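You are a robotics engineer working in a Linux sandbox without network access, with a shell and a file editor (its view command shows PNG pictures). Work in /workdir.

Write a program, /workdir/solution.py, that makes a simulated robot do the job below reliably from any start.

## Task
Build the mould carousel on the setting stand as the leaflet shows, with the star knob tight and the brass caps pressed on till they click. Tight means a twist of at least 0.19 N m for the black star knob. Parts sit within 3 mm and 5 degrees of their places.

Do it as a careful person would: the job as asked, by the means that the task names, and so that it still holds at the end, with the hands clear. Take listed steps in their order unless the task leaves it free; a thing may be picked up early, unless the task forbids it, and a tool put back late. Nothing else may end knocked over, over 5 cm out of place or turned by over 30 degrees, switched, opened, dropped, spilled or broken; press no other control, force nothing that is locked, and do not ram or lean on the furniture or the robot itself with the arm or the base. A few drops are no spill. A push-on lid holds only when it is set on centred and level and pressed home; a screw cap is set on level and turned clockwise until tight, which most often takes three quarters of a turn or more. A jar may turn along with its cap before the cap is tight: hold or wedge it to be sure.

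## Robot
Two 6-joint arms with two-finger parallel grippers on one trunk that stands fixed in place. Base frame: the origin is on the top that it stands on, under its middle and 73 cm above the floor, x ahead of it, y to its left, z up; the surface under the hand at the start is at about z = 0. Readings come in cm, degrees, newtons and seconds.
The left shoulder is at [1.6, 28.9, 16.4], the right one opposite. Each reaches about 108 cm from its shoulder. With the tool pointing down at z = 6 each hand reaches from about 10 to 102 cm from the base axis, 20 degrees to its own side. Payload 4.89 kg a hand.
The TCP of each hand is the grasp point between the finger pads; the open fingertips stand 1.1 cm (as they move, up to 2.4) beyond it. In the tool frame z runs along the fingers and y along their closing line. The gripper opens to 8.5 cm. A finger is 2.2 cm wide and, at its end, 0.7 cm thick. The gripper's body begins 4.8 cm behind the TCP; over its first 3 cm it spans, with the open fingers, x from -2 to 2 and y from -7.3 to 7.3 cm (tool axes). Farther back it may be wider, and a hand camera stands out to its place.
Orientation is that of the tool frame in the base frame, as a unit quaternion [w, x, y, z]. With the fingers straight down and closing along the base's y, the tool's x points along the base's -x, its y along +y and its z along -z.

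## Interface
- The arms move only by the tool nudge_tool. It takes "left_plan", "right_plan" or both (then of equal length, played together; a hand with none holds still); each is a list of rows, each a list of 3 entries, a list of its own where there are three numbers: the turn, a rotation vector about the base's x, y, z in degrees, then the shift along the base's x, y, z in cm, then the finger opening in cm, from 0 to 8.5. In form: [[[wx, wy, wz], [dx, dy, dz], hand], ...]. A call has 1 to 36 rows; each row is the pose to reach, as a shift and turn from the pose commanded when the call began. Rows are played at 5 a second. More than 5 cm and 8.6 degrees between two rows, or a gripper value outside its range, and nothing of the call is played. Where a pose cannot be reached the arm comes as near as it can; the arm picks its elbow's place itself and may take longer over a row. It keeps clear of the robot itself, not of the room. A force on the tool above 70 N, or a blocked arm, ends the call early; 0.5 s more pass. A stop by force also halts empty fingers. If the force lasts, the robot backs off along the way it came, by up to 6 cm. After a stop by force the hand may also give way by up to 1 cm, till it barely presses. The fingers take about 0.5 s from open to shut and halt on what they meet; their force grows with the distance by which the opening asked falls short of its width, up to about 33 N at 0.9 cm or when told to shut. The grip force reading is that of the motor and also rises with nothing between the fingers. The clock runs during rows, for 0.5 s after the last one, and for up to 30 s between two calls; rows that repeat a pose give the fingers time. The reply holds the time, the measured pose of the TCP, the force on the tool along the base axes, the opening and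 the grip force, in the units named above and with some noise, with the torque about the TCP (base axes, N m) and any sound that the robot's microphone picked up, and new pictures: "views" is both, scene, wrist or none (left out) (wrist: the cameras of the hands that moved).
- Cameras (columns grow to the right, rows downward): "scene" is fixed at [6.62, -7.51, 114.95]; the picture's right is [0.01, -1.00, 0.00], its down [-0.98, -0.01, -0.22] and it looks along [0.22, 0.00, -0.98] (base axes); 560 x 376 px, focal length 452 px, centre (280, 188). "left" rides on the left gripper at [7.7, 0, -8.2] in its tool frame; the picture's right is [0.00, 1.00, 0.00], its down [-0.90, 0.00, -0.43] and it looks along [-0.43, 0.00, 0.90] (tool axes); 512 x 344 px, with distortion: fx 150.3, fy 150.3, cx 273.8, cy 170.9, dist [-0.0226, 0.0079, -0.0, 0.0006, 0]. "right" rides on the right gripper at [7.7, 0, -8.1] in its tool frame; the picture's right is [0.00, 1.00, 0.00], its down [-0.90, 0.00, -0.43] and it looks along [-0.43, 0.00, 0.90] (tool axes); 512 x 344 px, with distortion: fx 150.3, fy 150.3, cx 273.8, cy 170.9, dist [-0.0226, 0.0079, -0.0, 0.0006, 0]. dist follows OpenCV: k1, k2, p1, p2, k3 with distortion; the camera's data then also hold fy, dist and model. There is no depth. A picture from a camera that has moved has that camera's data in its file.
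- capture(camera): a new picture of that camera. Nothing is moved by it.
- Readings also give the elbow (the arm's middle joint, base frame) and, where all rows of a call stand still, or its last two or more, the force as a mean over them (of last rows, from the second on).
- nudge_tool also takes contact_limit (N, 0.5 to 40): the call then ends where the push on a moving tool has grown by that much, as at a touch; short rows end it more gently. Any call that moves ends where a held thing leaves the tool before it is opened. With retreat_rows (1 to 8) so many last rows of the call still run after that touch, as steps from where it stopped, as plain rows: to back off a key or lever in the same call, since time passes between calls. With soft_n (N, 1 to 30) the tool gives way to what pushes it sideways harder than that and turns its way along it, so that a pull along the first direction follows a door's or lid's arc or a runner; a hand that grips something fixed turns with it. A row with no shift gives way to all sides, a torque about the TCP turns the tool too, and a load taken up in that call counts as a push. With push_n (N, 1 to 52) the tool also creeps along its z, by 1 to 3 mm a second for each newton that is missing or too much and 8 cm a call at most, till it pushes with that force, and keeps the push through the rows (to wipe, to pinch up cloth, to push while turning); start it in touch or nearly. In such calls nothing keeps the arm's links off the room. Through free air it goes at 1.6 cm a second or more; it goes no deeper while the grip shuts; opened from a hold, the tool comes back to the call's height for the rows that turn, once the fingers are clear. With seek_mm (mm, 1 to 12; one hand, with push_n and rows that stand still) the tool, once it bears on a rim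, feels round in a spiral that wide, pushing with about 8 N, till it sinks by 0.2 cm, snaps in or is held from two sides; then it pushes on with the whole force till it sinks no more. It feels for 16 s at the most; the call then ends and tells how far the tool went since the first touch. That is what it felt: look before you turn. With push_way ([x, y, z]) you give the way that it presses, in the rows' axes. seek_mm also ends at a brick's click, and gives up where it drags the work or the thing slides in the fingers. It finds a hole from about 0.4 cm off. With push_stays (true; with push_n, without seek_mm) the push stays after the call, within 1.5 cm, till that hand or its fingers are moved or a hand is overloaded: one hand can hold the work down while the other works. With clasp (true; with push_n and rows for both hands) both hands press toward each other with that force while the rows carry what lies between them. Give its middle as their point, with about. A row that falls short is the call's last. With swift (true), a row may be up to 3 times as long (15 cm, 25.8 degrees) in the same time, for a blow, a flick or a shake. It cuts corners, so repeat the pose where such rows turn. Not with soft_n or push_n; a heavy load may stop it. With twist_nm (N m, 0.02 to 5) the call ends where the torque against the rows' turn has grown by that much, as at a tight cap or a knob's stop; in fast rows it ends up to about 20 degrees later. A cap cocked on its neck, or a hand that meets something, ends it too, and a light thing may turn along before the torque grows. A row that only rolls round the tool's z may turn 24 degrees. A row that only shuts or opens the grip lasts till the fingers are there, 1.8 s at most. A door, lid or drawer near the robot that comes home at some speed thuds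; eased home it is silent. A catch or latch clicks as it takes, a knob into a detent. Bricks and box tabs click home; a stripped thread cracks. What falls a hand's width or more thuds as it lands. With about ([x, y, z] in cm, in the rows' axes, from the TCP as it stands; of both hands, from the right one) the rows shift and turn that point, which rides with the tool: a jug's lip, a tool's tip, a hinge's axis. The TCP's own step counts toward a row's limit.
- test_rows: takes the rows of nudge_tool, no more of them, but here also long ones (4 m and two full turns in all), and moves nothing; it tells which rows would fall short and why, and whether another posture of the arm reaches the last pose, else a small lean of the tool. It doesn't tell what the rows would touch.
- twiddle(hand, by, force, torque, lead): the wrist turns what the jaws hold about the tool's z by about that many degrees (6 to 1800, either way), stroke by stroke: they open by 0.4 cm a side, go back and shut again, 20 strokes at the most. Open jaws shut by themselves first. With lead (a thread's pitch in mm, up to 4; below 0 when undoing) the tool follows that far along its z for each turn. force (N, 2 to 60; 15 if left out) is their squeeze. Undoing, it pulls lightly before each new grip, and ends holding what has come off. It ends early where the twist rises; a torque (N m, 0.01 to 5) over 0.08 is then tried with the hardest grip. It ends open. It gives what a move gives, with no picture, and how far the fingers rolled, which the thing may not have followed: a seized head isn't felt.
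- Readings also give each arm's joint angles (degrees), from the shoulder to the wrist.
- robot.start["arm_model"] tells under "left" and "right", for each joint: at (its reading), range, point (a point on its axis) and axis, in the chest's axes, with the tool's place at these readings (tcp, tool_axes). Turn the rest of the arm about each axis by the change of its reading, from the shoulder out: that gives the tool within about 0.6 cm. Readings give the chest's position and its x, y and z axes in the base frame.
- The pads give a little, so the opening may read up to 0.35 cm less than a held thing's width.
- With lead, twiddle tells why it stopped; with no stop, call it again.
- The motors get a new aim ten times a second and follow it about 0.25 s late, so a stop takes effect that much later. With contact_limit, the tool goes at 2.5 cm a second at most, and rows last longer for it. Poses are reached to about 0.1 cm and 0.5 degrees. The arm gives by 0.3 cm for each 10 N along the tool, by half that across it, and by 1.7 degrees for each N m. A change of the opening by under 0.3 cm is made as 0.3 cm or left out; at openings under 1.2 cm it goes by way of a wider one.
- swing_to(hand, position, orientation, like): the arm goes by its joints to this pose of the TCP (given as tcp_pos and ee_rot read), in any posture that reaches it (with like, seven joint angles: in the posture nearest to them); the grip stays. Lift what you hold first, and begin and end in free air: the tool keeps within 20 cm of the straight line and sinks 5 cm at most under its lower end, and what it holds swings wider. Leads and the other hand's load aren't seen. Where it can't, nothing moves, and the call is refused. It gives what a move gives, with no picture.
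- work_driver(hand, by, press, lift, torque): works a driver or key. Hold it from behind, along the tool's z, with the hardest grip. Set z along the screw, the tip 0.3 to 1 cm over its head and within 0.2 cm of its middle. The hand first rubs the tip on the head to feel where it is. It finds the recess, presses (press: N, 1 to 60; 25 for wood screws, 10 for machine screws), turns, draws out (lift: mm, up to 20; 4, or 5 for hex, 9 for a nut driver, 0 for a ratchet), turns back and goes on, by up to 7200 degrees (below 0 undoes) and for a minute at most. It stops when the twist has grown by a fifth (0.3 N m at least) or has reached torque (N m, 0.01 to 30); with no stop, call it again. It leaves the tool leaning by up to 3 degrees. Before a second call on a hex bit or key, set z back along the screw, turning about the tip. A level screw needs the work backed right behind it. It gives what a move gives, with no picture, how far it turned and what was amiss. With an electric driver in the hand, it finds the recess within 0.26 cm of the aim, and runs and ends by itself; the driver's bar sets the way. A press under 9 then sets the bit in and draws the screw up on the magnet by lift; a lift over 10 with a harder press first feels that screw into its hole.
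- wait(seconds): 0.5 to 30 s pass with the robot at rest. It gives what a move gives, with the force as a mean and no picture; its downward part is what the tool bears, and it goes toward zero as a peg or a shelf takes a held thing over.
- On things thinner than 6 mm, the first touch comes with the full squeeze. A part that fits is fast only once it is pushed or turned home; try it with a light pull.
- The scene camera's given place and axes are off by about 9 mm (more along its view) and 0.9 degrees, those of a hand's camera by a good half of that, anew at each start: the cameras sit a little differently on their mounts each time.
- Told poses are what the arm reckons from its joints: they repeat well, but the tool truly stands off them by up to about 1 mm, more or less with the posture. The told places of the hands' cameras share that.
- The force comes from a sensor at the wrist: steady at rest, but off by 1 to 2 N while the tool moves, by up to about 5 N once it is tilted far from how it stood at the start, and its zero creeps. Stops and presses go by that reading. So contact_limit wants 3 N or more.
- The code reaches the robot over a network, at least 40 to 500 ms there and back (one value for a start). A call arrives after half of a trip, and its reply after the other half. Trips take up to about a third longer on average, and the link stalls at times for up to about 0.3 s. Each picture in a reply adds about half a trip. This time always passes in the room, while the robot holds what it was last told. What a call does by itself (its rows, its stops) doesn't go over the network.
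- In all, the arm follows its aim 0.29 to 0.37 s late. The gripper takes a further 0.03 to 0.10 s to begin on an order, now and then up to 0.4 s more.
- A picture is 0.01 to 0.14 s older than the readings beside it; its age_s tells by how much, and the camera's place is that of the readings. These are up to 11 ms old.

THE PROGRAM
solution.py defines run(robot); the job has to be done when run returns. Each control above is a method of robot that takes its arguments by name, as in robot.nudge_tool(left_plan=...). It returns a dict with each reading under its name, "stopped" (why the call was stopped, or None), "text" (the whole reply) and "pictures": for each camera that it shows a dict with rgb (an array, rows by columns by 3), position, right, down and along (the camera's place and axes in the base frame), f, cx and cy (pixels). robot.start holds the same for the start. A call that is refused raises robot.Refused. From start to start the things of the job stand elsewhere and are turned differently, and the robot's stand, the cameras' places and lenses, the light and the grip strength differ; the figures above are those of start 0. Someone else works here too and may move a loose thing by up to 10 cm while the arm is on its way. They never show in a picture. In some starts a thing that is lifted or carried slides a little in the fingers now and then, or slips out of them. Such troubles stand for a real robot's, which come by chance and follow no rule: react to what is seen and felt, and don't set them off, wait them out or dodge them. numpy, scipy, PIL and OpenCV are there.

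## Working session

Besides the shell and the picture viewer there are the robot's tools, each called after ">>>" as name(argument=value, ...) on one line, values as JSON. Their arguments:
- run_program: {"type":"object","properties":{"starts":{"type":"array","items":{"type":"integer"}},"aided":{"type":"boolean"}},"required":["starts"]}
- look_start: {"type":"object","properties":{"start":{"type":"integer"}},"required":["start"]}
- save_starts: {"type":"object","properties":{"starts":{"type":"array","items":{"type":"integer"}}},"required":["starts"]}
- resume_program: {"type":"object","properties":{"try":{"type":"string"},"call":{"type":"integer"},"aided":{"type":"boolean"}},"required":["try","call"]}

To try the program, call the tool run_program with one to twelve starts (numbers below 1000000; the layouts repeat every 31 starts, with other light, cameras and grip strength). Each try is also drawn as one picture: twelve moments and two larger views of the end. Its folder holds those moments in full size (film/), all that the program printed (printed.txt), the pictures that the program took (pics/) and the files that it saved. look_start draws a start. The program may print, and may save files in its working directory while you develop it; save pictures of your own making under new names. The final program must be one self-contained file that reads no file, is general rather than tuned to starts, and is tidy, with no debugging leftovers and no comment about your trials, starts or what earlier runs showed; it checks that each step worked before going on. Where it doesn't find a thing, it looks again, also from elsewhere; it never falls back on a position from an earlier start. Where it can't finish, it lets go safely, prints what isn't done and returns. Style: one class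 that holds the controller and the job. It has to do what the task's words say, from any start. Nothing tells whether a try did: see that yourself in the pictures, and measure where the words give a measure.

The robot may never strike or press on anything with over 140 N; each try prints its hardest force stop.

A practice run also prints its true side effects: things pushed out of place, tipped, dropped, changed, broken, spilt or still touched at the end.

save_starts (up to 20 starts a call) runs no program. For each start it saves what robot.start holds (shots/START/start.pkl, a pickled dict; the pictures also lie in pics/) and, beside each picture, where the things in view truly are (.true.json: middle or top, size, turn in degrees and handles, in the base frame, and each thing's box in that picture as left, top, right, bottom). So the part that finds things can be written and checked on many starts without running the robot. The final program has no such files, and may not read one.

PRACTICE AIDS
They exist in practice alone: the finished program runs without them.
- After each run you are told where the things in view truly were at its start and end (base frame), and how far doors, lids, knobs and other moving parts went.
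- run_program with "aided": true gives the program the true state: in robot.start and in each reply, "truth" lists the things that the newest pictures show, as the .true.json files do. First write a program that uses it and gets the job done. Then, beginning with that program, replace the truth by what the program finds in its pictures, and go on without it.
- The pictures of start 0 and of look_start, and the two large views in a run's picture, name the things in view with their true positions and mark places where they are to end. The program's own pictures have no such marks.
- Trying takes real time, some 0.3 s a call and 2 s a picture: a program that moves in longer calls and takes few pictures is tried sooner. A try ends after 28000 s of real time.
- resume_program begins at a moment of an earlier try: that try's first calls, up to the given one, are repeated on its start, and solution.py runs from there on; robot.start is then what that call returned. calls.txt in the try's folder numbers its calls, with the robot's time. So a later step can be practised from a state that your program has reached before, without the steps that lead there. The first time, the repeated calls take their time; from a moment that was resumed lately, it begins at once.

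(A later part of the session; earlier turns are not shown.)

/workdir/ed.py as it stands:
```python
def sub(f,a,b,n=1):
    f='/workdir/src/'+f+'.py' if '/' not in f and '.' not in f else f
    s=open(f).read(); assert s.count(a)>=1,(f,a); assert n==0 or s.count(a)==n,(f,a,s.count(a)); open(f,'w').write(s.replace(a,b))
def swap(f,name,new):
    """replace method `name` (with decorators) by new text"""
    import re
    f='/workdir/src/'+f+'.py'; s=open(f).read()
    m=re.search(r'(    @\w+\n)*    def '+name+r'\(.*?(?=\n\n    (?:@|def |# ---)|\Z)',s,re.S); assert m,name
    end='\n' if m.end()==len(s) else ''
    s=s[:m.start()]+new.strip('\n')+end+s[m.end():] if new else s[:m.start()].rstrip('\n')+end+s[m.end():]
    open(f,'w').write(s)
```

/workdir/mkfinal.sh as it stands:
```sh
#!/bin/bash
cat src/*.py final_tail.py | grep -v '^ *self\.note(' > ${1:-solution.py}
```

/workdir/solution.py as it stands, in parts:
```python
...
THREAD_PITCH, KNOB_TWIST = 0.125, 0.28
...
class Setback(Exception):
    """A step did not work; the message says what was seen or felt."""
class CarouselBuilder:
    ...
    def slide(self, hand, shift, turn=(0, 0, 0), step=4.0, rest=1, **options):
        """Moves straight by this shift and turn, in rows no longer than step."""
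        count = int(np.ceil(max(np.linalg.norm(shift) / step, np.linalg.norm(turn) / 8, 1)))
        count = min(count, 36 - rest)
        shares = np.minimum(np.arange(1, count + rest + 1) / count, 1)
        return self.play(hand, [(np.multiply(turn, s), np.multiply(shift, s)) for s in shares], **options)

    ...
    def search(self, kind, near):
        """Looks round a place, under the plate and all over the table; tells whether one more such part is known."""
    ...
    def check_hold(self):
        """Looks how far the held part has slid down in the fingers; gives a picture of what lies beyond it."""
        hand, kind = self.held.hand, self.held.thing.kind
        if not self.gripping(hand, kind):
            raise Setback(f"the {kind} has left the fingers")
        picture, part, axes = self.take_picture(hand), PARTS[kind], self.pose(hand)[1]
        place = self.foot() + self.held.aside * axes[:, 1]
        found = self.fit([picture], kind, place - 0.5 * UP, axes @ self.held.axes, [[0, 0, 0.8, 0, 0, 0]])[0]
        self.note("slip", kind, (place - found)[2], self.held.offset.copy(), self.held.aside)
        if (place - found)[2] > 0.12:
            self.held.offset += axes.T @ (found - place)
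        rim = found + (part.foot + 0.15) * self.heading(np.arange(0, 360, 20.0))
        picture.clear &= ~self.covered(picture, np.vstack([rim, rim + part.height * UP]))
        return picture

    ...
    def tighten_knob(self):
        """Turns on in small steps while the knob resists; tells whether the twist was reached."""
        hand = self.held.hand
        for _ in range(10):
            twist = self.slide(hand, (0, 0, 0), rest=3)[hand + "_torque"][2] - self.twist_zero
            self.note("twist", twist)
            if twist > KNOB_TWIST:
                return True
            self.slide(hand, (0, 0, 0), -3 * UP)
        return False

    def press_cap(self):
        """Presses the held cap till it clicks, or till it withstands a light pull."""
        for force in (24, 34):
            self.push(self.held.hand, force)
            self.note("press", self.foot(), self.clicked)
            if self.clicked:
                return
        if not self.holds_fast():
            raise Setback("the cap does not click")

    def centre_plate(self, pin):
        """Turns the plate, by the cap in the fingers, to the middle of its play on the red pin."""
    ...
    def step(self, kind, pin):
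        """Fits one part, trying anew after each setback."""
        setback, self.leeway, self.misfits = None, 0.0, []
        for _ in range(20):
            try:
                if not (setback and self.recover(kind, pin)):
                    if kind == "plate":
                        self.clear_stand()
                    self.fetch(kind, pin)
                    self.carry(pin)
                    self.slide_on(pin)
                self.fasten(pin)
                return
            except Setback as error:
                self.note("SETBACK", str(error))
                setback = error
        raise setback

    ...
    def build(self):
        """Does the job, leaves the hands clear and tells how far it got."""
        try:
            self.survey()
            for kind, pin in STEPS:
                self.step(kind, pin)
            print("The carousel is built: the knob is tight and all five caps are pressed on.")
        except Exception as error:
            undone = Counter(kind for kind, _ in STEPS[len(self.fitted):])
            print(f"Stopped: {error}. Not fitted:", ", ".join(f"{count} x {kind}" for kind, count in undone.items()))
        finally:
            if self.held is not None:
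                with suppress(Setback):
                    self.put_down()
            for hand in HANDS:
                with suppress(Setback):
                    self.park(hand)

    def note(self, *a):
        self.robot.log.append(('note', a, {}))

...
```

>>> run_program(starts=[1,148])

```text
start 1: the program ran to its end; ended at 615 s after 198 calls; force stops 0; side effects: none; picture: runs/052_start1/film.png
truly, at the start (base frame, cm): bronze thrust collar middle [55.9, 34.8, 0.5], turned -41.0 degrees; carousel plate middle [20.3, 19.4, 3.5], turned 45.0 degrees; red spacer sleeve middle [45.3, 6.0, 1.5], turned 112.0 degrees; clamp washer middle [44.7, 30.7, 0.4], turned -179.0 degrees; blue seat ring middle [11.2, -16.7, 0.5], turned 61.0 degrees; nylon cup mould middle [30.7, -13.0, 2.3], turned -117.0 degrees; blue seat ring middle [22.8, 0.1, 0.5], turned -74.0 degrees; nylon cup mould middle [36.1, -28.5, 2.3], turned -53.0 degrees; blue seat ring middle [25.5, -34.8, 0.5], turned -87.0 degrees; nylon cup mould middle [21.5, -11.6, 2.3], turned 16.0 degrees; blue seat ring middle [49.9, -39.3, 0.5], turned -177.0 degrees; nylon cup mould middle [43.6, -27.4, 2.3], turned 10.0 degrees; blue seat ring middle [18.3, -32.5, 0.5], turned 88.0 degrees; nylon cup mould middle [38.3, -45.3, 2.3], turned 179.0 degrees; brass mould cap middle [55.4, -43.3, 0.7], turned 90.0 degrees; brass mould cap middle [59.8, -22.4, 0.7], turned -176.0 degrees
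truly, at the end (base frame, cm): carousel plate middle [35.7, -1.0, 8.5], turned -20.0 degrees; red spacer sleeve middle [41.1, 15.5, 1.5], turned 107.0 degrees; clamp washer middle [44.7, 30.7, 0.4], turned -179.0 degrees; blue seat ring middle [11.2, -16.7, 0.5], turned 61.0 degrees; nylon cup mould middle [20.0, -20.4, 2.3], turned -177.0 degrees; blue seat ring middle [17.0, 3.5, 0.5], turned -169.0 degrees; nylon cup mould middle [36.1, -28.5, 2.3], turned -53.0 degrees; blue seat ring middle [25.5, -34.8, 0.5], turned -87.0 degrees; nylon cup mould middle [21.5, -11.6, 2.3], turned 16.0 degrees; blue seat ring middle [49.9, -39.3, 0.5], turned -177.0 degrees; nylon cup mould middle [43.6, -27.4, 2.3], turned 10.0 degrees; blue seat ring middle [18.3, -32.5, 0.5], turned 88.0 degrees; nylon cup mould middle [38.3, -45.3, 2.3], turned 179.0 degrees; brass mould cap middle [55.4, -43.3, 0.7], turned 90.0 degrees; brass mould cap middle [59.8, -22.4, 0.7], turned -176.0 degrees; brass mould cap middle [27.5, -22.8, 0.7], turned -27.0 degrees
The carousel is built: the knob is tight and all five caps are pressed on.

start 148: the program ran to its end; ended at 623 s after 191 calls; force stops 0; side effects: none; picture: runs/052_start148/film.png
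truly, at the start (base frame, cm): bronze thrust collar middle [39.5, -13.7, 0.5], turned -8.0 degrees; carousel plate middle [14.4, -17.6, 3.5], turned 91.0 degrees; red spacer sleeve middle [26.1, -33.8, 1.5], turned -151.0 degrees; clamp washer middle [49.4, 0.3, 0.4], turned -17.0 degrees; blue seat ring middle [30.7, -61.3, 0.5], turned -176.0 degrees; nylon cup mould middle [18.5, -33.8, 2.3], turned -43.0 degrees; blue seat ring middle [13.1, -54.8, 0.5], turned 59.0 degrees; nylon cup mould middle [53.8, -76.9, 2.3], turned 14.0 degrees; blue seat ring middle [23.1, -45.6, 0.5], turned -160.0 degrees; nylon cup mould middle [40.2, -50.7, 2.3], turned 130.0 degrees; blue seat ring middle [28.9, -77.6, 0.5], turned 21.0 degrees; nylon cup mould middle [13.1, -82.7, 2.3], turned 62.0 degrees; blue seat ring middle [28.9, -85.9, 0.5], turned 168.0 degrees; nylon cup mould middle [44.8, -82.3, 2.3], turned -128.0 degrees; brass mould cap middle [32.9, -51.6, 0.7], turned -80.0 degrees; brass mould cap middle [15.3, -64.7, 0.7], turned 162.0 degrees
truly, at the end (base frame, cm): bronze thrust collar middle [35.7, -41.0, 4.5], turned -61.0 degrees; carousel plate middle [35.7, -41.0, 8.5], turned -18.0 degrees; red spacer sleeve middle [29.0, -24.8, 1.5], turned -136.0 degrees; clamp washer middle [49.4, 0.3, 0.4], turned -17.0 degrees; blue seat ring middle [30.7, -61.3, 0.5], turned -176.0 degrees; nylon cup mould middle [18.5, -33.8, 2.3], turned -43.0 degrees; blue seat ring middle [13.1, -54.8, 0.5], turned 59.0 degrees; nylon cup mould middle [53.8, -76.9, 2.3], turned 14.0 degrees; blue seat ring middle [31.9, -12.8, 0.5], turned -111.0 degrees; nylon cup mould middle [23.0, -69.7, 2.3], turned 80.0 degrees; blue seat ring middle [28.9, -77.6, 0.5], turned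 21.0 degrees; nylon cup mould middle [13.1, -82.7, 2.3], turned 62.0 degrees; blue seat ring middle [28.9, -85.9, 0.5], turned 168.0 degrees; nylon cup mould middle [44.8, -82.3, 2.3], turned -128.0 degrees; brass mould cap middle [41.0, -60.7, 0.7], turned -75.0 degrees; brass mould cap middle [15.3, -64.7, 0.7], turned 162.0 degrees
The carousel is built: the knob is tight and all five caps are pressed on.
```

```bash
cd /workdir && for s in 1 148; do python3 lg.py 052_start$s n | grep -E "STAGED|SETBACK|n plate|seen" | cut -c1-150; done
```

```text
  n SETBACK the collar is not where it was seen
  n SETBACK the collar did not come up with the hand
  n seen collar left
  n STAGED plate [-1.77  4.01 15.84]
  n SETBACK staged drop
  n plate [29.85 10.13  2.09] [-0.11  0.2   0.97]
  n seen plate left
  n seen collar right
  n STAGED plate [-2.64  8.28 15.72]
  n SETBACK staged drop
  n plate [ 30.48 -28.7    3.44] [-0.03  0.06  1.  ]
  n seen plate right
```

```bash
cd /workdir && cp -r src src_v5 && ./mkfinal.sh && awk 'length>120' solution.py; grep -nE "note\(|pickle|open\(|truth|TODO|debug|trial|\bstart [0-9]" solution.py; wc -l solution.py; python3 -m pyflakes solution.py 2>/dev/null; python3 - <<'EOF'
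import ast,re
src=open('/workdir/solution.py').read()
t=ast.parse(src)
names=[]
for n in t.body:
    if isinstance(n,ast.Assign):
        for x in ast.walk(n.targets[0]):
            if isinstance(x,ast.Name): names.append(x.id)
    if isinstance(n,ast.ClassDef):
        names+= [f.name for f in n.body if isinstance(f,ast.FunctionDef)]
print('once only:',[n for n in names if len(re.findall(r'\b'+n+r'\b',src))<2])
# locals assigned but unused
for f in ast.walk(t):
    if isinstance(f,ast.FunctionDef):
        st={x.id for x in ast.walk(f) if isinstance(x,ast.Name) and isinstance(x.ctx,ast.Store)}
        ld={x.id for x in ast.walk(f) if isinstance(x,ast.Name) and isinstance(x.ctx,ast.Load)}
        args={a.arg for a in f.args.args}-{'self','cls'}
        u=(st|args)-ld-{'_'}
        if u: print(f.name,u)
attrs=set(re.findall(r'self\.(\w+)',src))
print([a for a in attrs if len(re.findall(r'\.'+a+r'\b',src))<2 and not re.search(r'def '+a+r'\b',src)])
EOF
grep -n -B2 -A1 "^    # -----" solution.py | head -70; tail -8 solution.py
```

```text
1951 solution.py
once only: ['__init__']
[]
116-        self.clicked = False
117-        self.twist_zero = 0.0
118:    # ------------------------------------------------------------------ geometry
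119-
--
248-        return np.vstack([side, np.array(side) * [1, -1, 1, 1], middle])
249-
250:    # ------------------------------------------------------------------ keeping clear
251-
--
427-        raise Setback(f"no free way for the {hand} arm")
428-
429:    # ------------------------------------------------------------------ moving
430-
--
540-        return None
541-
542:    # ------------------------------------------------------------------ pictures
543-
--
636-        self.side_wall = ys[np.flatnonzero(seen.sum(0) > 60)[0]]
637-
638:    # ------------------------------------------------------------------ outlines
639-
--
964-        return any((self.post_distance(sight, *post) < 0).any() for post in self.posts(self.loose) if post[2] > 1)
965-
966:    # ------------------------------------------------------------------ what stands where
967-
--
1256-        return False
1257-
1258:    # ------------------------------------------------------------------ taking and carrying
1259-
--
1573-        self.search(thing.kind, self.middle(thing) + plan.sweep)
1574-
1575:    # ------------------------------------------------------------------ fitting
1576-
--
1812-                               - 10 * (one == hand)))
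1813-
1814:    # ------------------------------------------------------------------ the job
1815-
                    self.put_down()
            for hand in HANDS:
                with suppress(Setback):
                    self.park(hand)


def run(robot):
    CarouselBuilder(robot).build()
```

```bash
cd /workdir && cat > tmp/p.py <<'EOF'
import sys; sys.path.insert(0,'/workdir')
from ed import *
sub('b_class','''        self.twist_zero = 0.0
''','''        self.twist_zero = self.knob_twist = 0.0

''')
sub('i_fit','''            twist = self.slide(hand, (0, 0, 0), rest=3)[hand + "_torque"][2] - self.twist_zero
            self.note("twist", twist)
            if twist > KNOB_TWIST:
''','''            self.knob_twist = self.slide(hand, (0, 0, 0), rest=3)[hand + "_torque"][2] - self.twist_zero
            self.note("twist", self.knob_twist)
            if self.knob_twist > KNOB_TWIST:
''')
sub('i_fit','''            print("The carousel is built: the knob is tight and all five caps are pressed on.")
''','''            print(f"The carousel is built, with the knob tight ({self.knob_twist:.2f} N m) and the caps pressed on.")
''')
sub('i_fit','''                self.note("SETBACK", str(error))
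''','''                self.note("SETBACK", str(error))
                print(f"Setback at the {kind}: {error}.")
''')
sub('i_fit','''            raise Setback("the cap does not click")
''','''            raise Setback("the cap does not click")
        print("A cap holds fast, but its click was not heard.")
''')
sub('h_pick','''        if (place - found)[2] > 0.12:
''','''        if (place - found)[2] > 0.12:
            print(f"The {kind} hangs {(place - found)[2]:.1f} cm lower in the fingers than it did.")
''')
EOF
python3 tmp/p.py && ./mkfinal.sh && awk 'length>120' solution.py; python3 -c "import solution"; sed -n 112,122p solution.py; cp solution.py final_v6.py; rm -rf src_v5; cp -r src src_v5
```

```text
        self.leeway = 0.0
        self.loose = []
        self.fitted = []
        self.held = None
        self.clicked = False
        self.twist_zero = self.knob_twist = 0.0

    # ------------------------------------------------------------------ geometry

    @staticmethod
    def turn(rotation_vector):
```

>>> run_program(starts=[157,158,159,160,161,162,163,164,165,166,167,168])

```text
start 157: the program ran to its end; ended at 2166 s after 688 calls; force stops 0; side effects: none; picture: runs/053_start157/film.png
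truly, at the start (base frame, cm): bronze thrust collar middle [43.6, -10.8, 0.5], turned 162.0 degrees; carousel plate middle [31.9, 25.3, 3.5], turned -101.0 degrees; red spacer sleeve middle [46.4, 31.4, 1.5], turned 105.0 degrees; clamp washer middle [46.5, 6.2, 0.4], turned -175.0 degrees; blue seat ring middle [44.1, -41.4, 0.5], turned -154.0 degrees; nylon cup mould middle [24.4, 7.9, 2.3], turned 116.0 degrees; blue seat ring middle [32.9, -17.2, 0.5], turned -21.0 degrees; nylon cup mould middle [29.2, -40.9, 2.3], turned -136.0 degrees; blue seat ring middle [15.2, -27.7, 0.5], turned -17.0 degrees; nylon cup mould middle [48.4, -30.9, 2.3], turned 114.0 degrees; blue seat ring middle [23.4, -9.4, 0.5], turned 159.0 degrees; nylon cup mould middle [40.9, -29.0, 2.3], turned -89.0 degrees; blue seat ring middle [31.0, -25.6, 0.5], turned -179.0 degrees; nylon cup mould middle [29.7, -32.7, 2.3], turned -178.0 degrees; brass mould cap middle [25.9, 0.7, 0.7], turned -74.0 degrees; brass mould cap middle [53.6, -39.6, 0.7], turned 127.0 degrees
truly, at the end (base frame, cm): carousel plate middle [35.7, -1.0, 8.5], turned -92.0 degrees; red spacer sleeve middle [35.7, -1.0, 10.1], turned 97.0 degrees; clamp washer middle [36.6, 3.3, 6.0], turned 146.0 degrees; blue seat ring middle [44.1, -41.4, 0.5], turned -154.0 degrees; nylon cup mould middle [24.4, 7.9, 2.3], turned 116.0 degrees; blue seat ring middle [32.9, -17.2, 0.5], turned -21.0 degrees; nylon cup mould middle [29.2, -40.9, 2.3], turned -136.0 degrees; blue seat ring middle [15.2, -27.7, 0.5], turned -17.0 degrees; nylon cup mould middle [48.4, -30.9, 2.3], turned 114.0 degrees; blue seat ring middle [23.4, -9.4, 0.5], turned 159.0 degrees; nylon cup mould middle [40.9, -29.0, 2.3], turned -89.0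 degrees; blue seat ring middle [31.0, -25.6, 0.5], turned -179.0 degrees; nylon cup mould middle [29.7, -32.7, 2.3], turned -178.0 degrees; brass mould cap middle [14.0, -8.8, 0.7], turned -40.0 degrees; brass mould cap middle [53.6, -39.6, 0.7], turned 127.0 degrees; brass mould cap middle [22.9, -20.7, 0.7], turned -107.0 degrees
Setback at the washer: stopped in row 13 (right hand): the held thing left the tool; the commanded pose is now the measured one.
Setback at the washer: no loose washer is to be seen.
Setback at the washer: no loose washer is to be seen.
Setback at the washer: no loose washer is to be seen.
Setback at the washer: no loose washer is to be seen.
Setback at the washer: no loose washer is to be seen.
Setback at the washer: no loose washer is to be seen.
Setback at the washer: no loose washer is to be seen.
Setback at the washer: no loose washer is to be seen.
Setback at the washer: no loose washer is to be seen.
Setback at the washer: no loose washer is to be seen.
Setback at the washer: no loose washer is to be seen.
Setback at the washer: no loose washer is to be seen.
Setback at the washer: no room to take the washer.
Setback at the washer: no loose washer is to be seen.
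Setback at the washer: no loose washer is to be seen.
Setback at the washer: no loose washer is to be seen.
Setback at the washer: no loose washer is to be seen.
Setback at the washer: no loose washer is to be seen.
Setback at the washer: no loose washer is to be seen.
Stopped: no loose washer is to be seen. Not fitted: 1 x washer, 1 x knob, 5 x ring, 5 x cup, 5 x cap

start 158: the program ran to its end; ended at 1854 s after 771 calls; force stops 0; side effects: none; picture: runs/053_start158/film.png
truly, at the start (base frame, cm): bronze thrust collar middle [48.9, 29.1, 0.5], turned -73.0 degrees; carousel plate middle [23.1, 18.4, 3.5], turned -81.0 degrees; red spacer sleeve middle [57.7, 27.5, 1.5], turned 53.0 degrees; clamp washer middle [41.2, 21.6, 0.4], turned 40.0 degrees; blue seat ring middle [6.4, -10.1, 0.5], turned -93.0 degrees; nylon cup mould middle [46.9, 3.9, 2.3], turned -79.0 degrees; blue seat ring middle [25.5, -36.5, 0.5], turned -154.0 degrees; nylon cup mould middle [30.5, -45.7, 2.3], turned 149.0 degrees; blue seat ring middle [18.1, 2.6, 0.5], turned 19.0 degrees; nylon cup mould middle [21.1, -44.7, 2.3], turned -80.0 degrees; blue seat ring middle [42.6, -15.1, 0.5], turned 102.0 degrees; nylon cup mould middle [45.3, -27.3, 2.3], turned -30.0 degrees; blue seat ring middle [53.9, -42.0, 0.5], turned 69.0 degrees; nylon cup mould middle [36.8, -35.7, 2.3], turned 165.0 degrees; brass mould cap middle [45.5, -5.9, 0.7], turned 113.0 degrees; brass mould cap middle [50.7, -34.0, 0.7], turned 55.0 degrees
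truly, at the end (base frame, cm): carousel plate middle [35.7, -1.0, 8.5], turned -90.0 degrees; red spacer sleeve middle [35.7, -1.0, 10.1], turned 45.0 degrees; clamp washer middle [35.7, -1.0, 12.0], turned 31.0 degrees; blue seat ring middle [37.7, -7.3, 6.1], turned -100.0 degrees; nylon cup mould middle [37.7, 5.3, 8.8], turned -64.0 degrees; blue seat ring middle [37.7, 5.2, 6.1], turned -166.0 degrees; nylon cup mould middle [30.4, -4.9, 8.8], turned -154.0 degrees; blue seat ring middle [30.3, 2.8, 6.1], turned 117.0 degrees; nylon cup mould middle [37.7, -7.3, 8.8], turned 55.0 degrees; blue seat ring middle [42.3, -1.0, 6.1], turned 73.0 degrees; nylon cup mould middle [42.2, -1.0, 8.8], turned 8.0 degrees; blue seat ring middle [30.4, -4.9, 6.1], turned 148.0 degrees; nylon cup mould middle [30.4, 2.9, 8.8], turned -172.0 degrees; brass mould cap middle [52.0, -2.3, 1.3], turned -144.0 degrees; brass mould cap middle [30.3, -4.9, 11.8], turned 104.0 degrees; brass mould cap middle [37.7, 5.3, 11.8], turned -15.0 degrees
Setback at the plate: the cap did not come up with the hand.
Setback at the knob: stopped in row 5 (right hand): the held thing left the tool; the commanded pose is now the measured one.
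The cup hangs 0.1 cm lower in the fingers than it did.
Setback at the cap: the cap did not come up with the hand.
Setback at the cap: the cap did not come up with the hand.
Setback at the cap: no room to take the cap.
Setback at the cap: no room to take the cap.
Setback at the cap: no room to take the cap.
Setback at the cap: no room to take the cap.
Setback at the cap: no room to take the cap.
Setback at the cap: no room to take the cap.
Setback at the cap: no room to take the cap.
Setback at the cap: no room to take the cap.
Setback at the cap: no room to take the cap.
Setback at the cap: no room to take the cap.
Setback at the cap: no room to take the cap.
Setback at the cap: no room to take the cap.
Setback at the cap: no room to take the cap.
Setback at the cap: no room to take the cap.
Setback at the cap: no room to take the cap.
Setback at the cap: no room to take the cap.
Setback at the cap: no room to take the cap.
Setback at the cap: no room to take the cap.
Setback at the cap: no room to take the cap.
Stopped: no room to take the cap. Not fitted: 1 x cap

start 159: the program ran to its end; ended at 1264 s after 559 calls; force stops 0; side effects: none; picture: runs/053_start159/film.png
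truly, at the start (base frame, cm): bronze thrust collar middle [49.2, 24.6, 0.5], turned -58.0 degrees; carousel plate middle [30.5, 17.0, 3.5], turned 169.0 degrees; red spacer sleeve middle [25.1, 32.1, 1.5], turned -103.0 degrees; clamp washer middle [46.1, 15.2, 0.4], turned 173.0 degrees; blue seat ring middle [20.4, -37.8, 0.5], turned 93.0 degrees; nylon cup mould middle [36.7, -11.8, 2.3], turned 127.0 degrees; blue seat ring middle [59.1, -39.1, 0.5], turned -79.0 degrees; nylon cup mould middle [54.0, -28.8, 2.3], turned 176.0 degrees; blue seat ring middle [11.7, -11.6, 0.5], turned 71.0 degrees; nylon cup mould middle [45.8, -9.2, 2.3], turned 91.0 degrees; blue seat ring middle [28.4, -20.9, 0.5], turned -163.0 degrees; nylon cup mould middle [31.5, -46.4, 2.3], turned -36.0 degrees; blue seat ring middle [38.1, -33.4, 0.5], turned 5.0 degrees; nylon cup mould middle [39.1, -48.2, 2.3], turned 93.0 degrees; brass mould cap middle [30.6, -10.0, 0.7], turned -91.0 degrees; brass mould cap middle [29.2, -29.7, 0.7], turned 121.0 degrees
truly, at the end (base frame, cm): carousel plate middle [35.7, -1.0, 8.5], turned -161.0 degrees; red spacer sleeve middle [35.7, -0.9, 10.1], turned -153.0 degrees; clamp washer middle [35.7, -1.0, 12.0], turned 168.0 degrees; blue seat ring middle [30.4, -4.9, 6.1], turned -107.0 degrees; nylon cup mould middle [30.3, 2.9, 8.8], turned 83.0 degrees; blue seat ring middle [30.3, 2.8, 6.1], turned -21.0 degrees; nylon cup mould middle [42.3, -0.9, 8.8], turned -145.0 degrees; blue seat ring middle [37.8, -7.2, 6.1], turned -59.0 degrees; nylon cup mould middle [37.6, 5.3, 8.8], turned 102.0 degrees; blue seat ring middle [42.3, -0.8, 6.1], turned -131.0 degrees; nylon cup mould middle [30.4, -4.9, 8.8], turned 24.0 degrees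; blue seat ring middle [37.7, 5.4, 6.1], turned 49.0 degrees; nylon cup mould middle [37.8, -7.2, 8.8], turned 110.0 degrees; brass mould cap middle [30.4, -4.9, 11.8], turned 136.0 degrees; brass mould cap middle [42.3, -0.9, 11.8], turned 143.0 degrees; brass mould cap middle [30.3, 2.9, 11.8], turned -172.0 degrees
Setback at the plate: the fingers did not close on the cup.
The knob hangs 0.2 cm lower in the fingers than it did.
The cap hangs 0.1 cm lower in the fingers than it did.
The carousel is built, with the knob tight (0.29 N m) and the caps pressed on.

start 160: the program ran to its end; ended at 1684 s after 659 calls; force stops 0; side effects: none; picture: runs/053_start160/film.png
truly, at the start (base frame, cm): bronze thrust collar middle [48.6, 29.7, 0.5], turned -69.0 degrees; carousel plate middle [33.8, 19.0, 3.5], turned -180.0 degrees; red spacer sleeve middle [49.3, -6.8, 1.5], turned -85.0 degrees; clamp washer middle [59.5, 21.6, 0.4], turned 2.0 degrees; blue seat ring middle [27.2, 4.3, 0.5], turned 2.0 degrees; nylon cup mould middle [28.0, -24.0, 2.3], turned -20.0 degrees; blue seat ring middle [26.5, -6.7, 0.5], turned -123.0 degrees; nylon cup mould middle [16.6, -50.2, 2.3], turned -25.0 degrees; blue seat ring middle [26.9, -43.4, 0.5], turned 31.0 degrees; nylon cup mould middle [42.1, -24.2, 2.3], turned -82.0 degrees; blue seat ring middle [29.8, -54.1, 0.5], turned -62.0 degrees; nylon cup mould middle [20.0, -31.2, 2.3], turned -35.0 degrees; blue seat ring middle [30.4, -16.1, 0.5], turned -175.0 degrees; nylon cup mould middle [49.9, -36.9, 2.3], turned -116.0 degrees; brass mould cap middle [20.9, -14.5, 0.7], turned -172.0 degrees; brass mould cap middle [46.3, -16.0, 0.7], turned 78.0 degrees
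truly, at the end (base frame, cm): carousel plate middle [35.7, -6.0, 8.5], turned 126.0 degrees; red spacer sleeve middle [35.7, -6.0, 10.1], turned -74.0 degrees; clamp washer middle [35.7, -6.0, 12.0], turned 65.0 degrees; blue seat ring middle [37.8, -12.3, 6.1], turned 1.0 degrees; nylon cup mould middle [37.7, 0.3, 8.8], turned -28.0 degrees; blue seat ring middle [30.4, -2.1, 6.1], turned -180.0 degrees; nylon cup mould middle [30.3, -9.9, 8.8], turned 106.0 degrees; blue seat ring middle [37.8, 0.3, 6.1], turned 40.0 degrees; nylon cup mould middle [37.8, -12.3, 8.8], turned -83.0 degrees; blue seat ring middle [30.3, -9.9, 6.1], turned -77.0 degrees; nylon cup mould middle [30.4, -2.1, 8.8], turned 70.0 degrees; blue seat ring middle [42.3, -6.0, 6.1], turned -145.0 degrees; nylon cup mould middle [42.3, -6.0, 8.8], turned -72.0 degrees; brass mould cap middle [37.7, 0.3, 11.8], turned -158.0 degrees; brass mould cap middle [30.4, -2.1, 11.8], turned -17.0 degrees; brass mould cap middle [42.3, -6.0, 11.8], turned 166.0 degrees
The collar hangs 0.3 cm lower in the fingers than it did.
The plate hangs 0.1 cm lower in the fingers than it did.
Setback at the cup: the arm fell short of the cup.
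Setback at the cap: the cap does not click.
Setback at the cap: the cap does not click.
The carousel is built, with the knob tight (0.32 N m) and the caps pressed on.

start 161: the program ran to its end; ended at 1360 s after 534 calls; force stops 0; side effects: none; picture: runs/053_start161/film.png
truly, at the start (base frame, cm): bronze thrust collar middle [35.4, -15.1, 0.5], turned -80.0 degrees; carousel plate middle [17.6, -17.8, 3.5], turned 119.0 degrees; red spacer sleeve middle [46.9, -0.8, 1.5], turned 169.0 degrees; clamp washer middle [37.4, 3.6, 0.4], turned 126.0 degrees; blue seat ring middle [23.1, -37.3, 0.5], turned -114.0 degrees; nylon cup mould middle [14.8, -58.9, 2.3], turned -68.0 degrees; blue seat ring middle [17.4, -47.9, 0.5], turned -64.0 degrees; nylon cup mould middle [55.3, -61.6, 2.3], turned 106.0 degrees; blue seat ring middle [31.6, -65.4, 0.5], turned -151.0 degrees; nylon cup mould middle [45.8, -65.0, 2.3], turned 68.0 degrees; blue seat ring middle [34.7, -56.2, 0.5], turned -24.0 degrees; nylon cup mould middle [15.6, -75.2, 2.3], turned -50.0 degrees; blue seat ring middle [26.7, -75.2, 0.5], turned -21.0 degrees; nylon cup mould middle [47.9, -74.0, 2.3], turned 180.0 degrees; brass mould cap middle [45.1, -53.2, 0.7], turned 176.0 degrees; brass mould cap middle [39.9, -21.1, 0.7], turned 49.0 degrees
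truly, at the end (base frame, cm): carousel plate middle [35.7, -31.0, 8.5], turned -162.0 degrees; red spacer sleeve middle [35.7, -31.0, 10.1], turned 138.0 degrees; clamp washer middle [35.7, -31.0, 12.0], turned 38.0 degrees; blue seat ring middle [37.8, -37.3, 6.1], turned -109.0 degrees; nylon cup mould middle [42.3, -31.0, 8.8], turned -27.0 degrees; blue seat ring middle [42.3, -31.0, 6.1], turned -46.0 degrees; nylon cup mould middle [30.4, -27.1, 8.8], turned 134.0 degrees; blue seat ring middle [30.4, -27.1, 6.1], turned -107.0 degrees; nylon cup mould middle [37.7, -24.7, 8.8], turned 146.0 degrees; blue seat ring middle [30.4, -34.8, 6.1], turned 26.0 degrees; nylon cup mould middle [30.4, -34.8, 8.8], turned 39.0 degrees; blue seat ring middle [37.8, -24.7, 6.1], turned 81.0 degrees; nylon cup mould middle [37.7, -37.3, 8.8], turned -175.0 degrees; brass mould cap middle [30.4, -27.1, 11.8], turned -157.0 degrees; brass mould cap middle [37.8, -24.7, 11.8], turned 59.0 degrees; brass mould cap middle [37.7, -37.2, 11.8], turned 148.0 degrees
Setback at the plate: the cap is not where it was seen.
Setback at the plate: the knob is not where it was seen.
The washer hangs 0.2 cm lower in the fingers than it did.
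The cap hangs 0.1 cm lower in the fingers than it did.
The carousel is built, with the knob tight (0.33 N m) and the caps pressed on.

start 162: the program ran to its end; ended at 1422 s after 540 calls; force stops 0; side effects: none; picture: runs/053_start162/film.png
truly, at the start (base frame, cm): bronze thrust collar middle [45.0, -6.0, 0.5], turned 88.0 degrees; carousel plate middle [21.1, 23.9, 3.5], turned -101.0 degrees; red spacer sleeve middle [43.0, 9.8, 1.5], turned 107.0 degrees; clamp washer middle [54.4, 23.7, 0.4], turned -84.0 degrees; blue seat ring middle [28.4, -13.2, 0.5], turned -170.0 degrees; nylon cup mould middle [39.6, -18.1, 2.3], turned -76.0 degrees; blue seat ring middle [33.3, -28.1, 0.5], turned 23.0 degrees; nylon cup mould middle [65.0, -41.8, 2.3], turned 75.0 degrees; blue seat ring middle [36.9, -48.0, 0.5], turned -6.0 degrees; nylon cup mould middle [42.3, -32.0, 2.3], turned 106.0 degrees; blue seat ring middle [20.0, -39.8, 0.5], turned -106.0 degrees; nylon cup mould middle [16.5, -13.7, 2.3], turned -4.0 degrees; blue seat ring middle [23.1, -28.2, 0.5], turned -77.0 degrees; nylon cup mould middle [63.3, -29.1, 2.3], turned 166.0 degrees; brass mould cap middle [49.0, -32.4, 0.7], turned 133.0 degrees; brass mould cap middle [53.6, -44.4, 0.7], turned -38.0 degrees
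truly, at the end (base frame, cm): carousel plate middle [35.7, -1.0, 8.5], turned -162.0 degrees; red spacer sleeve middle [35.7, -1.0, 10.1], turned 126.0 degrees; clamp washer middle [35.7, -1.0, 12.0], turned -134.0 degrees; blue seat ring middle [37.7, -7.2, 6.1], turned -132.0 degrees; nylon cup mould middle [37.8, -7.3, 8.8], turned -78.0 degrees; blue seat ring middle [42.3, -1.0, 6.1], turned 66.0 degrees; nylon cup mould middle [30.4, -4.9, 8.8], turned 155.0 degrees; blue seat ring middle [30.4, 2.9, 6.1], turned 24.0 degrees; nylon cup mould middle [42.3, -1.0, 8.8], turned 127.0 degrees; blue seat ring middle [30.4, -4.8, 6.1], turned 65.0 degrees; nylon cup mould middle [37.7, 5.3, 8.8], turned 9.0 degrees; blue seat ring middle [37.8, 5.3, 6.1], turned -84.0 degrees; nylon cup mould middle [30.4, 2.9, 8.8], turned 103.0 degrees; brass mould cap middle [42.3, -1.0, 11.8], turned 172.0 degrees; brass mould cap middle [30.4, 2.9, 11.8], turned -28.0 degrees; brass mould cap middle [37.8, -7.3, 11.8], turned -15.0 degrees
The collar hangs 0.2 cm lower in the fingers than it did.
The sleeve hangs 0.8 cm lower in the fingers than it did.
The ring hangs 0.3 cm lower in the fingers than it did.
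The cup hangs 0.3 cm lower in the fingers than it did.
The carousel is built, with the knob tight (0.30 N m) and the caps pressed on.

start 163: the program ran to its end; ended at 1414 s after 606 calls; force stops 0; side effects: none; picture: runs/053_start163/film.png
truly, at the start (base frame, cm): bronze thrust collar middle [50.0, 10.8, 0.5], turned -63.0 degrees; carousel plate middle [21.6, 16.7, 3.5], turned -156.0 degrees; red spacer sleeve middle [44.4, -4.8, 1.5], turned -126.0 degrees; clamp washer middle [48.9, 28.1, 0.4], turned -87.0 degrees; blue seat ring middle [26.6, -3.3, 0.5], turned -59.0 degrees; nylon cup mould middle [12.7, -25.6, 2.3], turned 78.0 degrees; blue seat ring middle [13.0, -1.9, 0.5], turned -113.0 degrees; nylon cup mould middle [19.1, -38.3, 2.3], turned 138.0 degrees; blue seat ring middle [35.2, -45.2, 0.5], turned -95.0 degrees; nylon cup mould middle [41.2, -31.5, 2.3], turned 72.0 degrees; blue seat ring middle [31.3, -30.0, 0.5], turned -63.0 degrees; nylon cup mould middle [61.2, -29.1, 2.3], turned 94.0 degrees; blue seat ring middle [26.7, -11.8, 0.5], turned 110.0 degrees; nylon cup mould middle [53.6, -38.4, 2.3], turned -124.0 degrees; brass mould cap middle [26.2, -40.1, 0.7], turned 120.0 degrees; brass mould cap middle [43.5, -42.0, 0.7], turned 71.0 degrees
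truly, at the end (base frame, cm): carousel plate middle [35.7, -1.0, 8.5], turned -162.0 degrees; red spacer sleeve middle [35.7, -1.0, 10.1], turned 108.0 degrees; clamp washer middle [35.7, -1.0, 12.0], turned -95.0 degrees; blue seat ring middle [30.4, 3.0, 6.1], turned 29.0 degrees; nylon cup mould middle [37.7, -7.3, 8.8], turned 147.0 degrees; blue seat ring middle [37.7, -7.3, 6.1], turned 11.0 degrees; nylon cup mould middle [30.3, -4.8, 8.8], turned -60.0 degrees; blue seat ring middle [30.4, -4.8, 6.1], turned -143.0 degrees; nylon cup mould middle [42.3, -1.0, 8.8], turned 93.0 degrees; blue seat ring middle [42.3, -1.0, 6.1], turned -19.0 degrees; nylon cup mould middle [37.7, 5.3, 8.8], turned 17.0 degrees; blue seat ring middle [37.8, 5.3, 6.1], turned 109.0 degrees; nylon cup mould middle [30.4, 2.9, 8.8], turned -91.0 degrees; brass mould cap middle [37.8, 5.3, 11.8], turned 104.0 degrees; brass mould cap middle [37.7, -7.2, 11.8], turned 89.0 degrees; brass mould cap middle [30.3, -4.8, 11.8], turned -82.0 degrees
Setback at the plate: the cap did not come up with the hand.
Setback at the plate: the fingers did not close on the cap.
The cup hangs 0.2 cm lower in the fingers than it did.
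Setback at the cap: the cap did not come up with the hand.
The carousel is built, with the knob tight (0.29 N m) and the caps pressed on.

start 164: the program ran to its end; ended at 1350 s after 609 calls; force stops 0; side effects: none; picture: runs/053_start164/film.png
truly, at the start (base frame, cm): bronze thrust collar middle [48.3, -9.1, 0.5], turned -121.0 degrees; carousel plate middle [32.3, 22.4, 3.5], turned -10.0 degrees; red spacer sleeve middle [31.0, 7.3, 1.5], turned 89.0 degrees; clamp washer middle [63.5, 27.9, 0.4], turned 116.0 degrees; blue seat ring middle [23.3, 6.3, 0.5], turned 148.0 degrees; nylon cup mould middle [15.1, -2.9, 2.3], turned 33.0 degrees; blue seat ring middle [16.1, -28.7, 0.5], turned 127.0 degrees; nylon cup mould middle [16.5, -15.1, 2.3], turned -108.0 degrees; blue seat ring middle [29.6, -34.9, 0.5], turned 64.0 degrees; nylon cup mould middle [34.8, -26.1, 2.3], turned -129.0 degrees; blue seat ring middle [34.4, -16.4, 0.5], turned -95.0 degrees; nylon cup mould middle [29.2, -46.8, 2.3], turned 121.0 degrees; blue seat ring middle [40.0, -40.5, 0.5], turned -14.0 degrees; nylon cup mould middle [51.4, -37.1, 2.3], turned 3.0 degrees; brass mould cap middle [44.0, -30.8, 0.7], turned -105.0 degrees; brass mould cap middle [58.2, -38.9, 0.7], turned -120.0 degrees
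truly, at the end (base frame, cm): carousel plate middle [35.7, -1.0, 8.5], turned -19.0 degrees; red spacer sleeve middle [35.7, -0.9, 10.1], turned -126.0 degrees; clamp washer middle [35.7, -1.0, 12.0], turned 166.0 degrees; blue seat ring middle [37.9, 5.3, 6.1], turned 175.0 degrees; nylon cup mould middle [37.7, -7.3, 8.8], turned 143.0 degrees; blue seat ring middle [37.7, -7.3, 6.1], turned -83.0 degrees; nylon cup mould middle [37.9, 5.3, 8.8], turned -93.0 degrees; blue seat ring middle [30.5, 3.0, 6.1], turned 90.0 degrees; nylon cup mould middle [42.3, -1.1, 8.8], turned -102.0 degrees; blue seat ring middle [42.3, -1.1, 6.1], turned -97.0 degrees; nylon cup mould middle [30.3, -4.8, 8.8], turned -179.0 degrees; blue seat ring middle [30.3, -4.8, 6.1], turned 53.0 degrees; nylon cup mould middle [30.5, 3.0, 8.8], turned -12.0 degrees; brass mould cap middle [30.4, 3.0, 11.8], turned -92.0 degrees; brass mould cap middle [30.3, -4.8, 11.8], turned -22.0 degrees; brass mould cap middle [42.3, -1.1, 11.8], turned -52.0 degrees
The washer hangs 0.2 cm lower in the fingers than it did.
Setback at the cap: the cap did not come up with the hand.
The cap hangs 0.2 cm lower in the fingers than it did.
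Setback at the cap: stopped in row 10 (right hand): the held thing left the tool; the commanded pose is now the measured one.
The carousel is built, with the knob tight (0.29 N m) and the caps pressed on.

start 165: the program ran to its end; ended at 1772 s after 701 calls; force stops 0; side effects: none; picture: runs/053_start165/film.png
truly, at the start (base frame, cm): bronze thrust collar middle [45.9, 31.6, 0.5], turned 19.0 degrees; carousel plate middle [25.9, 10.3, 3.5], turned 161.0 degrees; red spacer sleeve middle [41.9, 12.6, 1.5], turned -153.0 degrees; clamp washer middle [48.8, 4.4, 0.4], turned 7.0 degrees; blue seat ring middle [27.2, -35.1, 0.5], turned 101.0 degrees; nylon cup mould middle [41.0, -17.8, 2.3], turned 138.0 degrees; blue seat ring middle [24.6, -17.4, 0.5], turned -147.0 degrees; nylon cup mould middle [28.0, -51.0, 2.3], turned 7.0 degrees; blue seat ring middle [15.9, -20.4, 0.5], turned 105.0 degrees; nylon cup mould middle [37.9, -36.1, 2.3], turned -85.0 degrees; blue seat ring middle [48.7, -24.8, 0.5], turned 89.0 degrees; nylon cup mould middle [67.1, -35.9, 2.3], turned 144.0 degrees; blue seat ring middle [40.4, -53.4, 0.5], turned 154.0 degrees; nylon cup mould middle [35.0, -27.1, 2.3], turned -101.0 degrees; brass mould cap middle [51.2, -38.2, 0.7], turned 71.0 degrees; brass mould cap middle [26.0, -26.9, 0.7], turned 47.0 degrees
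truly, at the end (base frame, cm): carousel plate middle [35.7, -6.0, 8.5], turned 126.0 degrees; red spacer sleeve middle [35.7, -6.0, 10.1], turned -152.0 degrees; blue seat ring middle [42.3, -6.1, 6.1], turned 117.0 degrees; nylon cup mould middle [37.8, 0.3, 8.8], turned 143.0 degrees; blue seat ring middle [37.8, 0.2, 6.1], turned -118.0 degrees; nylon cup mould middle [30.4, -9.9, 8.8], turned 109.0 degrees; blue seat ring middle [30.4, -2.1, 6.1], turned 62.0 degrees; nylon cup mould middle [37.7, -12.3, 8.8], turned 3.0 degrees; blue seat ring middle [37.7, -12.3, 6.1], turned -152.0 degrees; nylon cup mould middle [30.4, -2.1, 8.8], turned 170.0 degrees; blue seat ring middle [30.4, -9.8, 6.1], turned 116.0 degrees; nylon cup mould middle [42.3, -6.1, 8.8], turned -74.0 degrees; brass mould cap middle [37.8, 0.2, 11.8], turned 155.0 degrees; brass mould cap middle [37.7, -12.3, 11.8], turned 60.0 degrees; brass mould cap middle [30.4, -2.1, 11.8], turned -151.0 degrees; brass mould cap middle [30.4, -9.9, 11.8], turned 48.0 degrees
Setback at the ring: the ring did not come up with the hand.
The cup hangs 0.2 cm lower in the fingers than it did.
Setback at the cap: the cap did not come up with the hand.
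Setback at the cap: stopped in row 7 (right hand): the held thing left the tool; the commanded pose is now the measured one.
Setback at the cap: the cap did not come up with the hand.
Setback at the cap: the cap did not come up with the hand.
The carousel is built, with the knob tight (0.33 N m) and the caps pressed on.

start 166: the program ran to its end; ended at 1367 s after 542 calls; force stops 0; side effects: none; picture: runs/053_start166/film.png
truly, at the start (base frame, cm): bronze thrust collar middle [45.8, 0.1, 0.5], turned -112.0 degrees; carousel plate middle [31.8, 14.0, 3.5], turned -93.0 degrees; red spacer sleeve middle [53.6, 24.5, 1.5], turned 0.0 degrees; clamp washer middle [46.0, 8.8, 0.4], turned 126.0 degrees; blue seat ring middle [28.9, -23.5, 0.5], turned 2.0 degrees; nylon cup mould middle [32.6, -53.7, 2.3], turned -126.0 degrees; blue seat ring middle [40.2, -31.7, 0.5], turned -173.0 degrees; nylon cup mould middle [49.0, -13.4, 2.3], turned 168.0 degrees; blue seat ring middle [22.5, -58.4, 0.5], turned 94.0 degrees; nylon cup mould middle [53.3, -38.0, 2.3], turned -69.0 degrees; blue seat ring middle [27.2, -33.1, 0.5], turned 62.0 degrees; nylon cup mould middle [22.0, -42.4, 2.3], turned 90.0 degrees; blue seat ring middle [37.6, -22.9, 0.5], turned -46.0 degrees; nylon cup mould middle [48.7, -22.2, 2.3], turned 131.0 degrees; brass mould cap middle [32.1, -1.6, 0.7], turned 165.0 degrees; brass mould cap middle [32.5, -42.4, 0.7], turned 103.0 degrees
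truly, at the end (base frame, cm): carousel plate middle [35.7, -11.0, 8.5], turned -163.0 degrees; red spacer sleeve middle [35.7, -11.0, 10.1], turned -43.0 degrees; clamp washer middle [35.7, -11.0, 12.0], turned 108.0 degrees; blue seat ring middle [37.9, -4.8, 6.1], turned -14.0 degrees; nylon cup mould middle [30.5, -7.0, 8.8], turned -80.0 degrees; blue seat ring middle [37.6, -17.3, 6.1], turned -104.0 degrees; nylon cup mould middle [42.3, -11.1, 8.8], turned -179.0 degrees; blue seat ring middle [30.3, -14.7, 6.1], turned 83.0 degrees; nylon cup mould middle [37.9, -4.7, 8.8], turned -16.0 degrees; blue seat ring middle [30.5, -7.0, 6.1], turned 69.0 degrees; nylon cup mould middle [30.3, -14.7, 8.8], turned 113.0 degrees; blue seat ring middle [42.3, -11.1, 6.1], turned -87.0 degrees; nylon cup mould middle [37.6, -17.3, 8.8], turned 123.0 degrees; brass mould cap middle [37.9, -4.8, 11.8], turned -174.0 degrees; brass mould cap middle [37.6, -17.3, 11.8], turned 111.0 degrees; brass mould cap middle [42.3, -11.1, 11.8], turned -99.0 degrees
Setback at the knob: no room to take the knob.
Setback at the knob: stopped in row 8 (right hand): the held thing left the tool; the commanded pose is now the measured one.
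The cup hangs 0.6 cm lower in the fingers than it did.
The carousel is built, with the knob tight (0.29 N m) and the caps pressed on.

start 167: the program ran to its end; ended at 1149 s after 522 calls; force stops 0; side effects: none; picture: runs/053_start167/film.png
truly, at the start (base frame, cm): bronze thrust collar middle [23.7, 4.8, 0.5], turned 37.0 degrees; carousel plate middle [26.3, 25.7, 3.5], turned 98.0 degrees; red spacer sleeve middle [55.8, 32.7, 1.5], turned -61.0 degrees; clamp washer middle [42.0, 30.8, 0.4], turned 76.0 degrees; blue seat ring middle [29.4, -25.3, 0.5], turned 102.0 degrees; nylon cup mould middle [24.9, -12.6, 2.3], turned -60.0 degrees; blue seat ring middle [44.3, -16.2, 0.5], turned -103.0 degrees; nylon cup mould middle [14.6, -12.5, 2.3], turned 121.0 degrees; blue seat ring middle [32.7, -46.0, 0.5], turned -153.0 degrees; nylon cup mould middle [35.2, -15.1, 2.3], turned 126.0 degrees; blue seat ring middle [43.8, -27.4, 0.5], turned 78.0 degrees; nylon cup mould middle [60.8, -28.4, 2.3], turned 8.0 degrees; blue seat ring middle [27.3, -35.3, 0.5], turned -4.0 degrees; nylon cup mould middle [41.5, -42.3, 2.3], turned 92.0 degrees; brass mould cap middle [37.0, -31.9, 0.7], turned -52.0 degrees; brass mould cap middle [22.0, -2.7, 0.7], turned 87.0 degrees
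truly, at the end (base frame, cm): carousel plate middle [35.7, -1.0, 8.5], turned 53.0 degrees; red spacer sleeve middle [35.7, -1.0, 10.1], turned -67.0 degrees; clamp washer middle [35.7, -1.0, 12.0], turned 55.0 degrees; blue seat ring middle [37.9, 5.2, 6.1], turned 111.0 degrees; nylon cup mould middle [37.6, -7.3, 8.8], turned -46.0 degrees; blue seat ring middle [42.3, -1.1, 6.1], turned -73.0 degrees; nylon cup mould middle [42.3, -1.1, 8.8], turned -173.0 degrees; blue seat ring middle [30.3, -4.8, 6.1], turned -79.0 degrees; nylon cup mould middle [30.4, 2.9, 8.8], turned 64.0 degrees; blue seat ring middle [37.6, -7.3, 6.1], turned 143.0 degrees; nylon cup mould middle [37.9, 5.2, 8.8], turned 22.0 degrees; blue seat ring middle [30.4, 2.9, 6.1], turned 19.0 degrees; nylon cup mould middle [30.3, -4.8, 8.8], turned 135.0 degrees; brass mould cap middle [37.6, -7.3, 11.8], turned -32.0 degrees; brass mould cap middle [30.4, 3.0, 11.8], turned 19.0 degrees; brass mould cap middle [37.8, 5.2, 11.8], turned -76.0 degrees
Setback at the plate: the cap is not where it was seen.
The ring hangs 0.4 cm lower in the fingers than it did.
The cap hangs 0.2 cm lower in the fingers than it did.
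The cap hangs 0.1 cm lower in the fingers than it did.
The carousel is built, with the knob tight (0.34 N m) and the caps pressed on.

start 168: the program ran to its end; ended at 1445 s after 619 calls; force stops 0; side effects: none; picture: runs/053_start168/film.png
truly, at the start (base frame, cm): bronze thrust collar middle [48.1, 14.0, 0.5], turned 27.0 degrees; carousel plate middle [21.5, 10.3, 3.5], turned -85.0 degrees; red spacer sleeve middle [38.8, 24.3, 1.5], turned -124.0 degrees; clamp washer middle [38.5, -25.9, 0.4], turned 83.0 degrees; blue seat ring middle [10.3, -15.4, 0.5], turned 73.0 degrees; nylon cup mould middle [33.8, -5.3, 2.3], turned 104.0 degrees; blue seat ring middle [3.3, -58.1, 0.5], turned -56.0 degrees; nylon cup mould middle [28.4, -61.2, 2.3], turned -91.0 degrees; blue seat ring middle [24.0, -30.2, 0.5], turned 68.0 degrees; nylon cup mould middle [26.1, -45.9, 2.3], turned -9.0 degrees; nylon cup mould middle [32.0, -25.3, 2.3], turned -13.0 degrees; blue seat ring middle [35.9, -55.1, 0.5], turned -38.0 degrees; nylon cup mould middle [52.2, -56.7, 2.3], turned 94.0 degrees; brass mould cap middle [23.5, -4.3, 0.7], turned 164.0 degrees; brass mould cap middle [37.5, 1.0, 0.7], turned 56.0 degrees; brass mould cap middle [20.5, -20.6, 0.7], turned 140.0 degrees
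truly, at the end (base frame, cm): carousel plate middle [30.7, -16.0, 8.5], turned -162.0 degrees; red spacer sleeve middle [30.7, -16.0, 10.1], turned 154.0 degrees; clamp washer middle [30.7, -16.0, 12.0], turned 98.0 degrees; blue seat ring middle [32.8, -9.7, 6.1], turned 39.0 degrees; nylon cup mould middle [32.7, -22.3, 8.8], turned 38.0 degrees; blue seat ring middle [25.3, -19.9, 6.1], turned -82.0 degrees; nylon cup mould middle [32.8, -9.7, 8.8], turned 24.0 degrees; blue seat ring middle [37.3, -16.0, 6.1], turned -124.0 degrees; nylon cup mould middle [25.3, -19.9, 8.8], turned 39.0 degrees; blue seat ring middle [25.4, -12.1, 6.1], turned 51.0 degrees; nylon cup mould middle [37.3, -16.0, 8.8], turned 31.0 degrees; blue seat ring middle [32.7, -22.3, 6.1], turned 92.0 degrees; nylon cup mould middle [25.4, -12.1, 8.8], turned 61.0 degrees; brass mould cap middle [25.3, -19.9, 11.8], turned 81.0 degrees; brass mould cap middle [32.7, -9.7, 11.8], turned 44.0 degrees; brass mould cap middle [25.4, -12.1, 11.8], turned 74.0 degrees
Setback at the plate: the washer is not where it was seen.
Setback at the sleeve: the sleeve did not come up with the hand.
The ring hangs 0.1 cm lower in the fingers than it did.
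The ring hangs 0.1 cm lower in the fingers than it did.
Setback at the cap: the cap does not click.
The carousel is built, with the knob tight (0.32 N m) and the caps pressed on.
```

```bash
cd /workdir && cmp solution.py final_v6.py && echo "solution == final_v6"; ls runs | grep ^053; ls runs/053_start157 runs/053_start157/film; ls runs/053_start157/pics | wc -l; ls runs/053_start157/pics | head -6; head -5 runs/053_start157/calls.txt
```

```text
solution == final_v6
053_start157
053_start158
053_start159
053_start160
053_start161
053_start162
053_start163
053_start164
053_start165
053_start166
053_start167
053_start168
runs/053_start157:
calls.txt
film
film.png
pics
printed.txt
solution.py

runs/053_start157/film:
00_0s.png
01_71s.png
02_129s.png
03_218s.png
04_345s.png
05_478s.png
06_750s.png
07_980s.png
08_1215s.png
09_1502s.png
10_1762s.png
11_2166s.png
510
000_left.json
000_left.png
000_right.json
000_right.png
000_scene.json
000_scene.png
1 4.7 s nudge_tool
2 8.2 s nudge_tool
3 8.4 s capture
4 13.9 s nudge_tool
5 14.2 s capture
```

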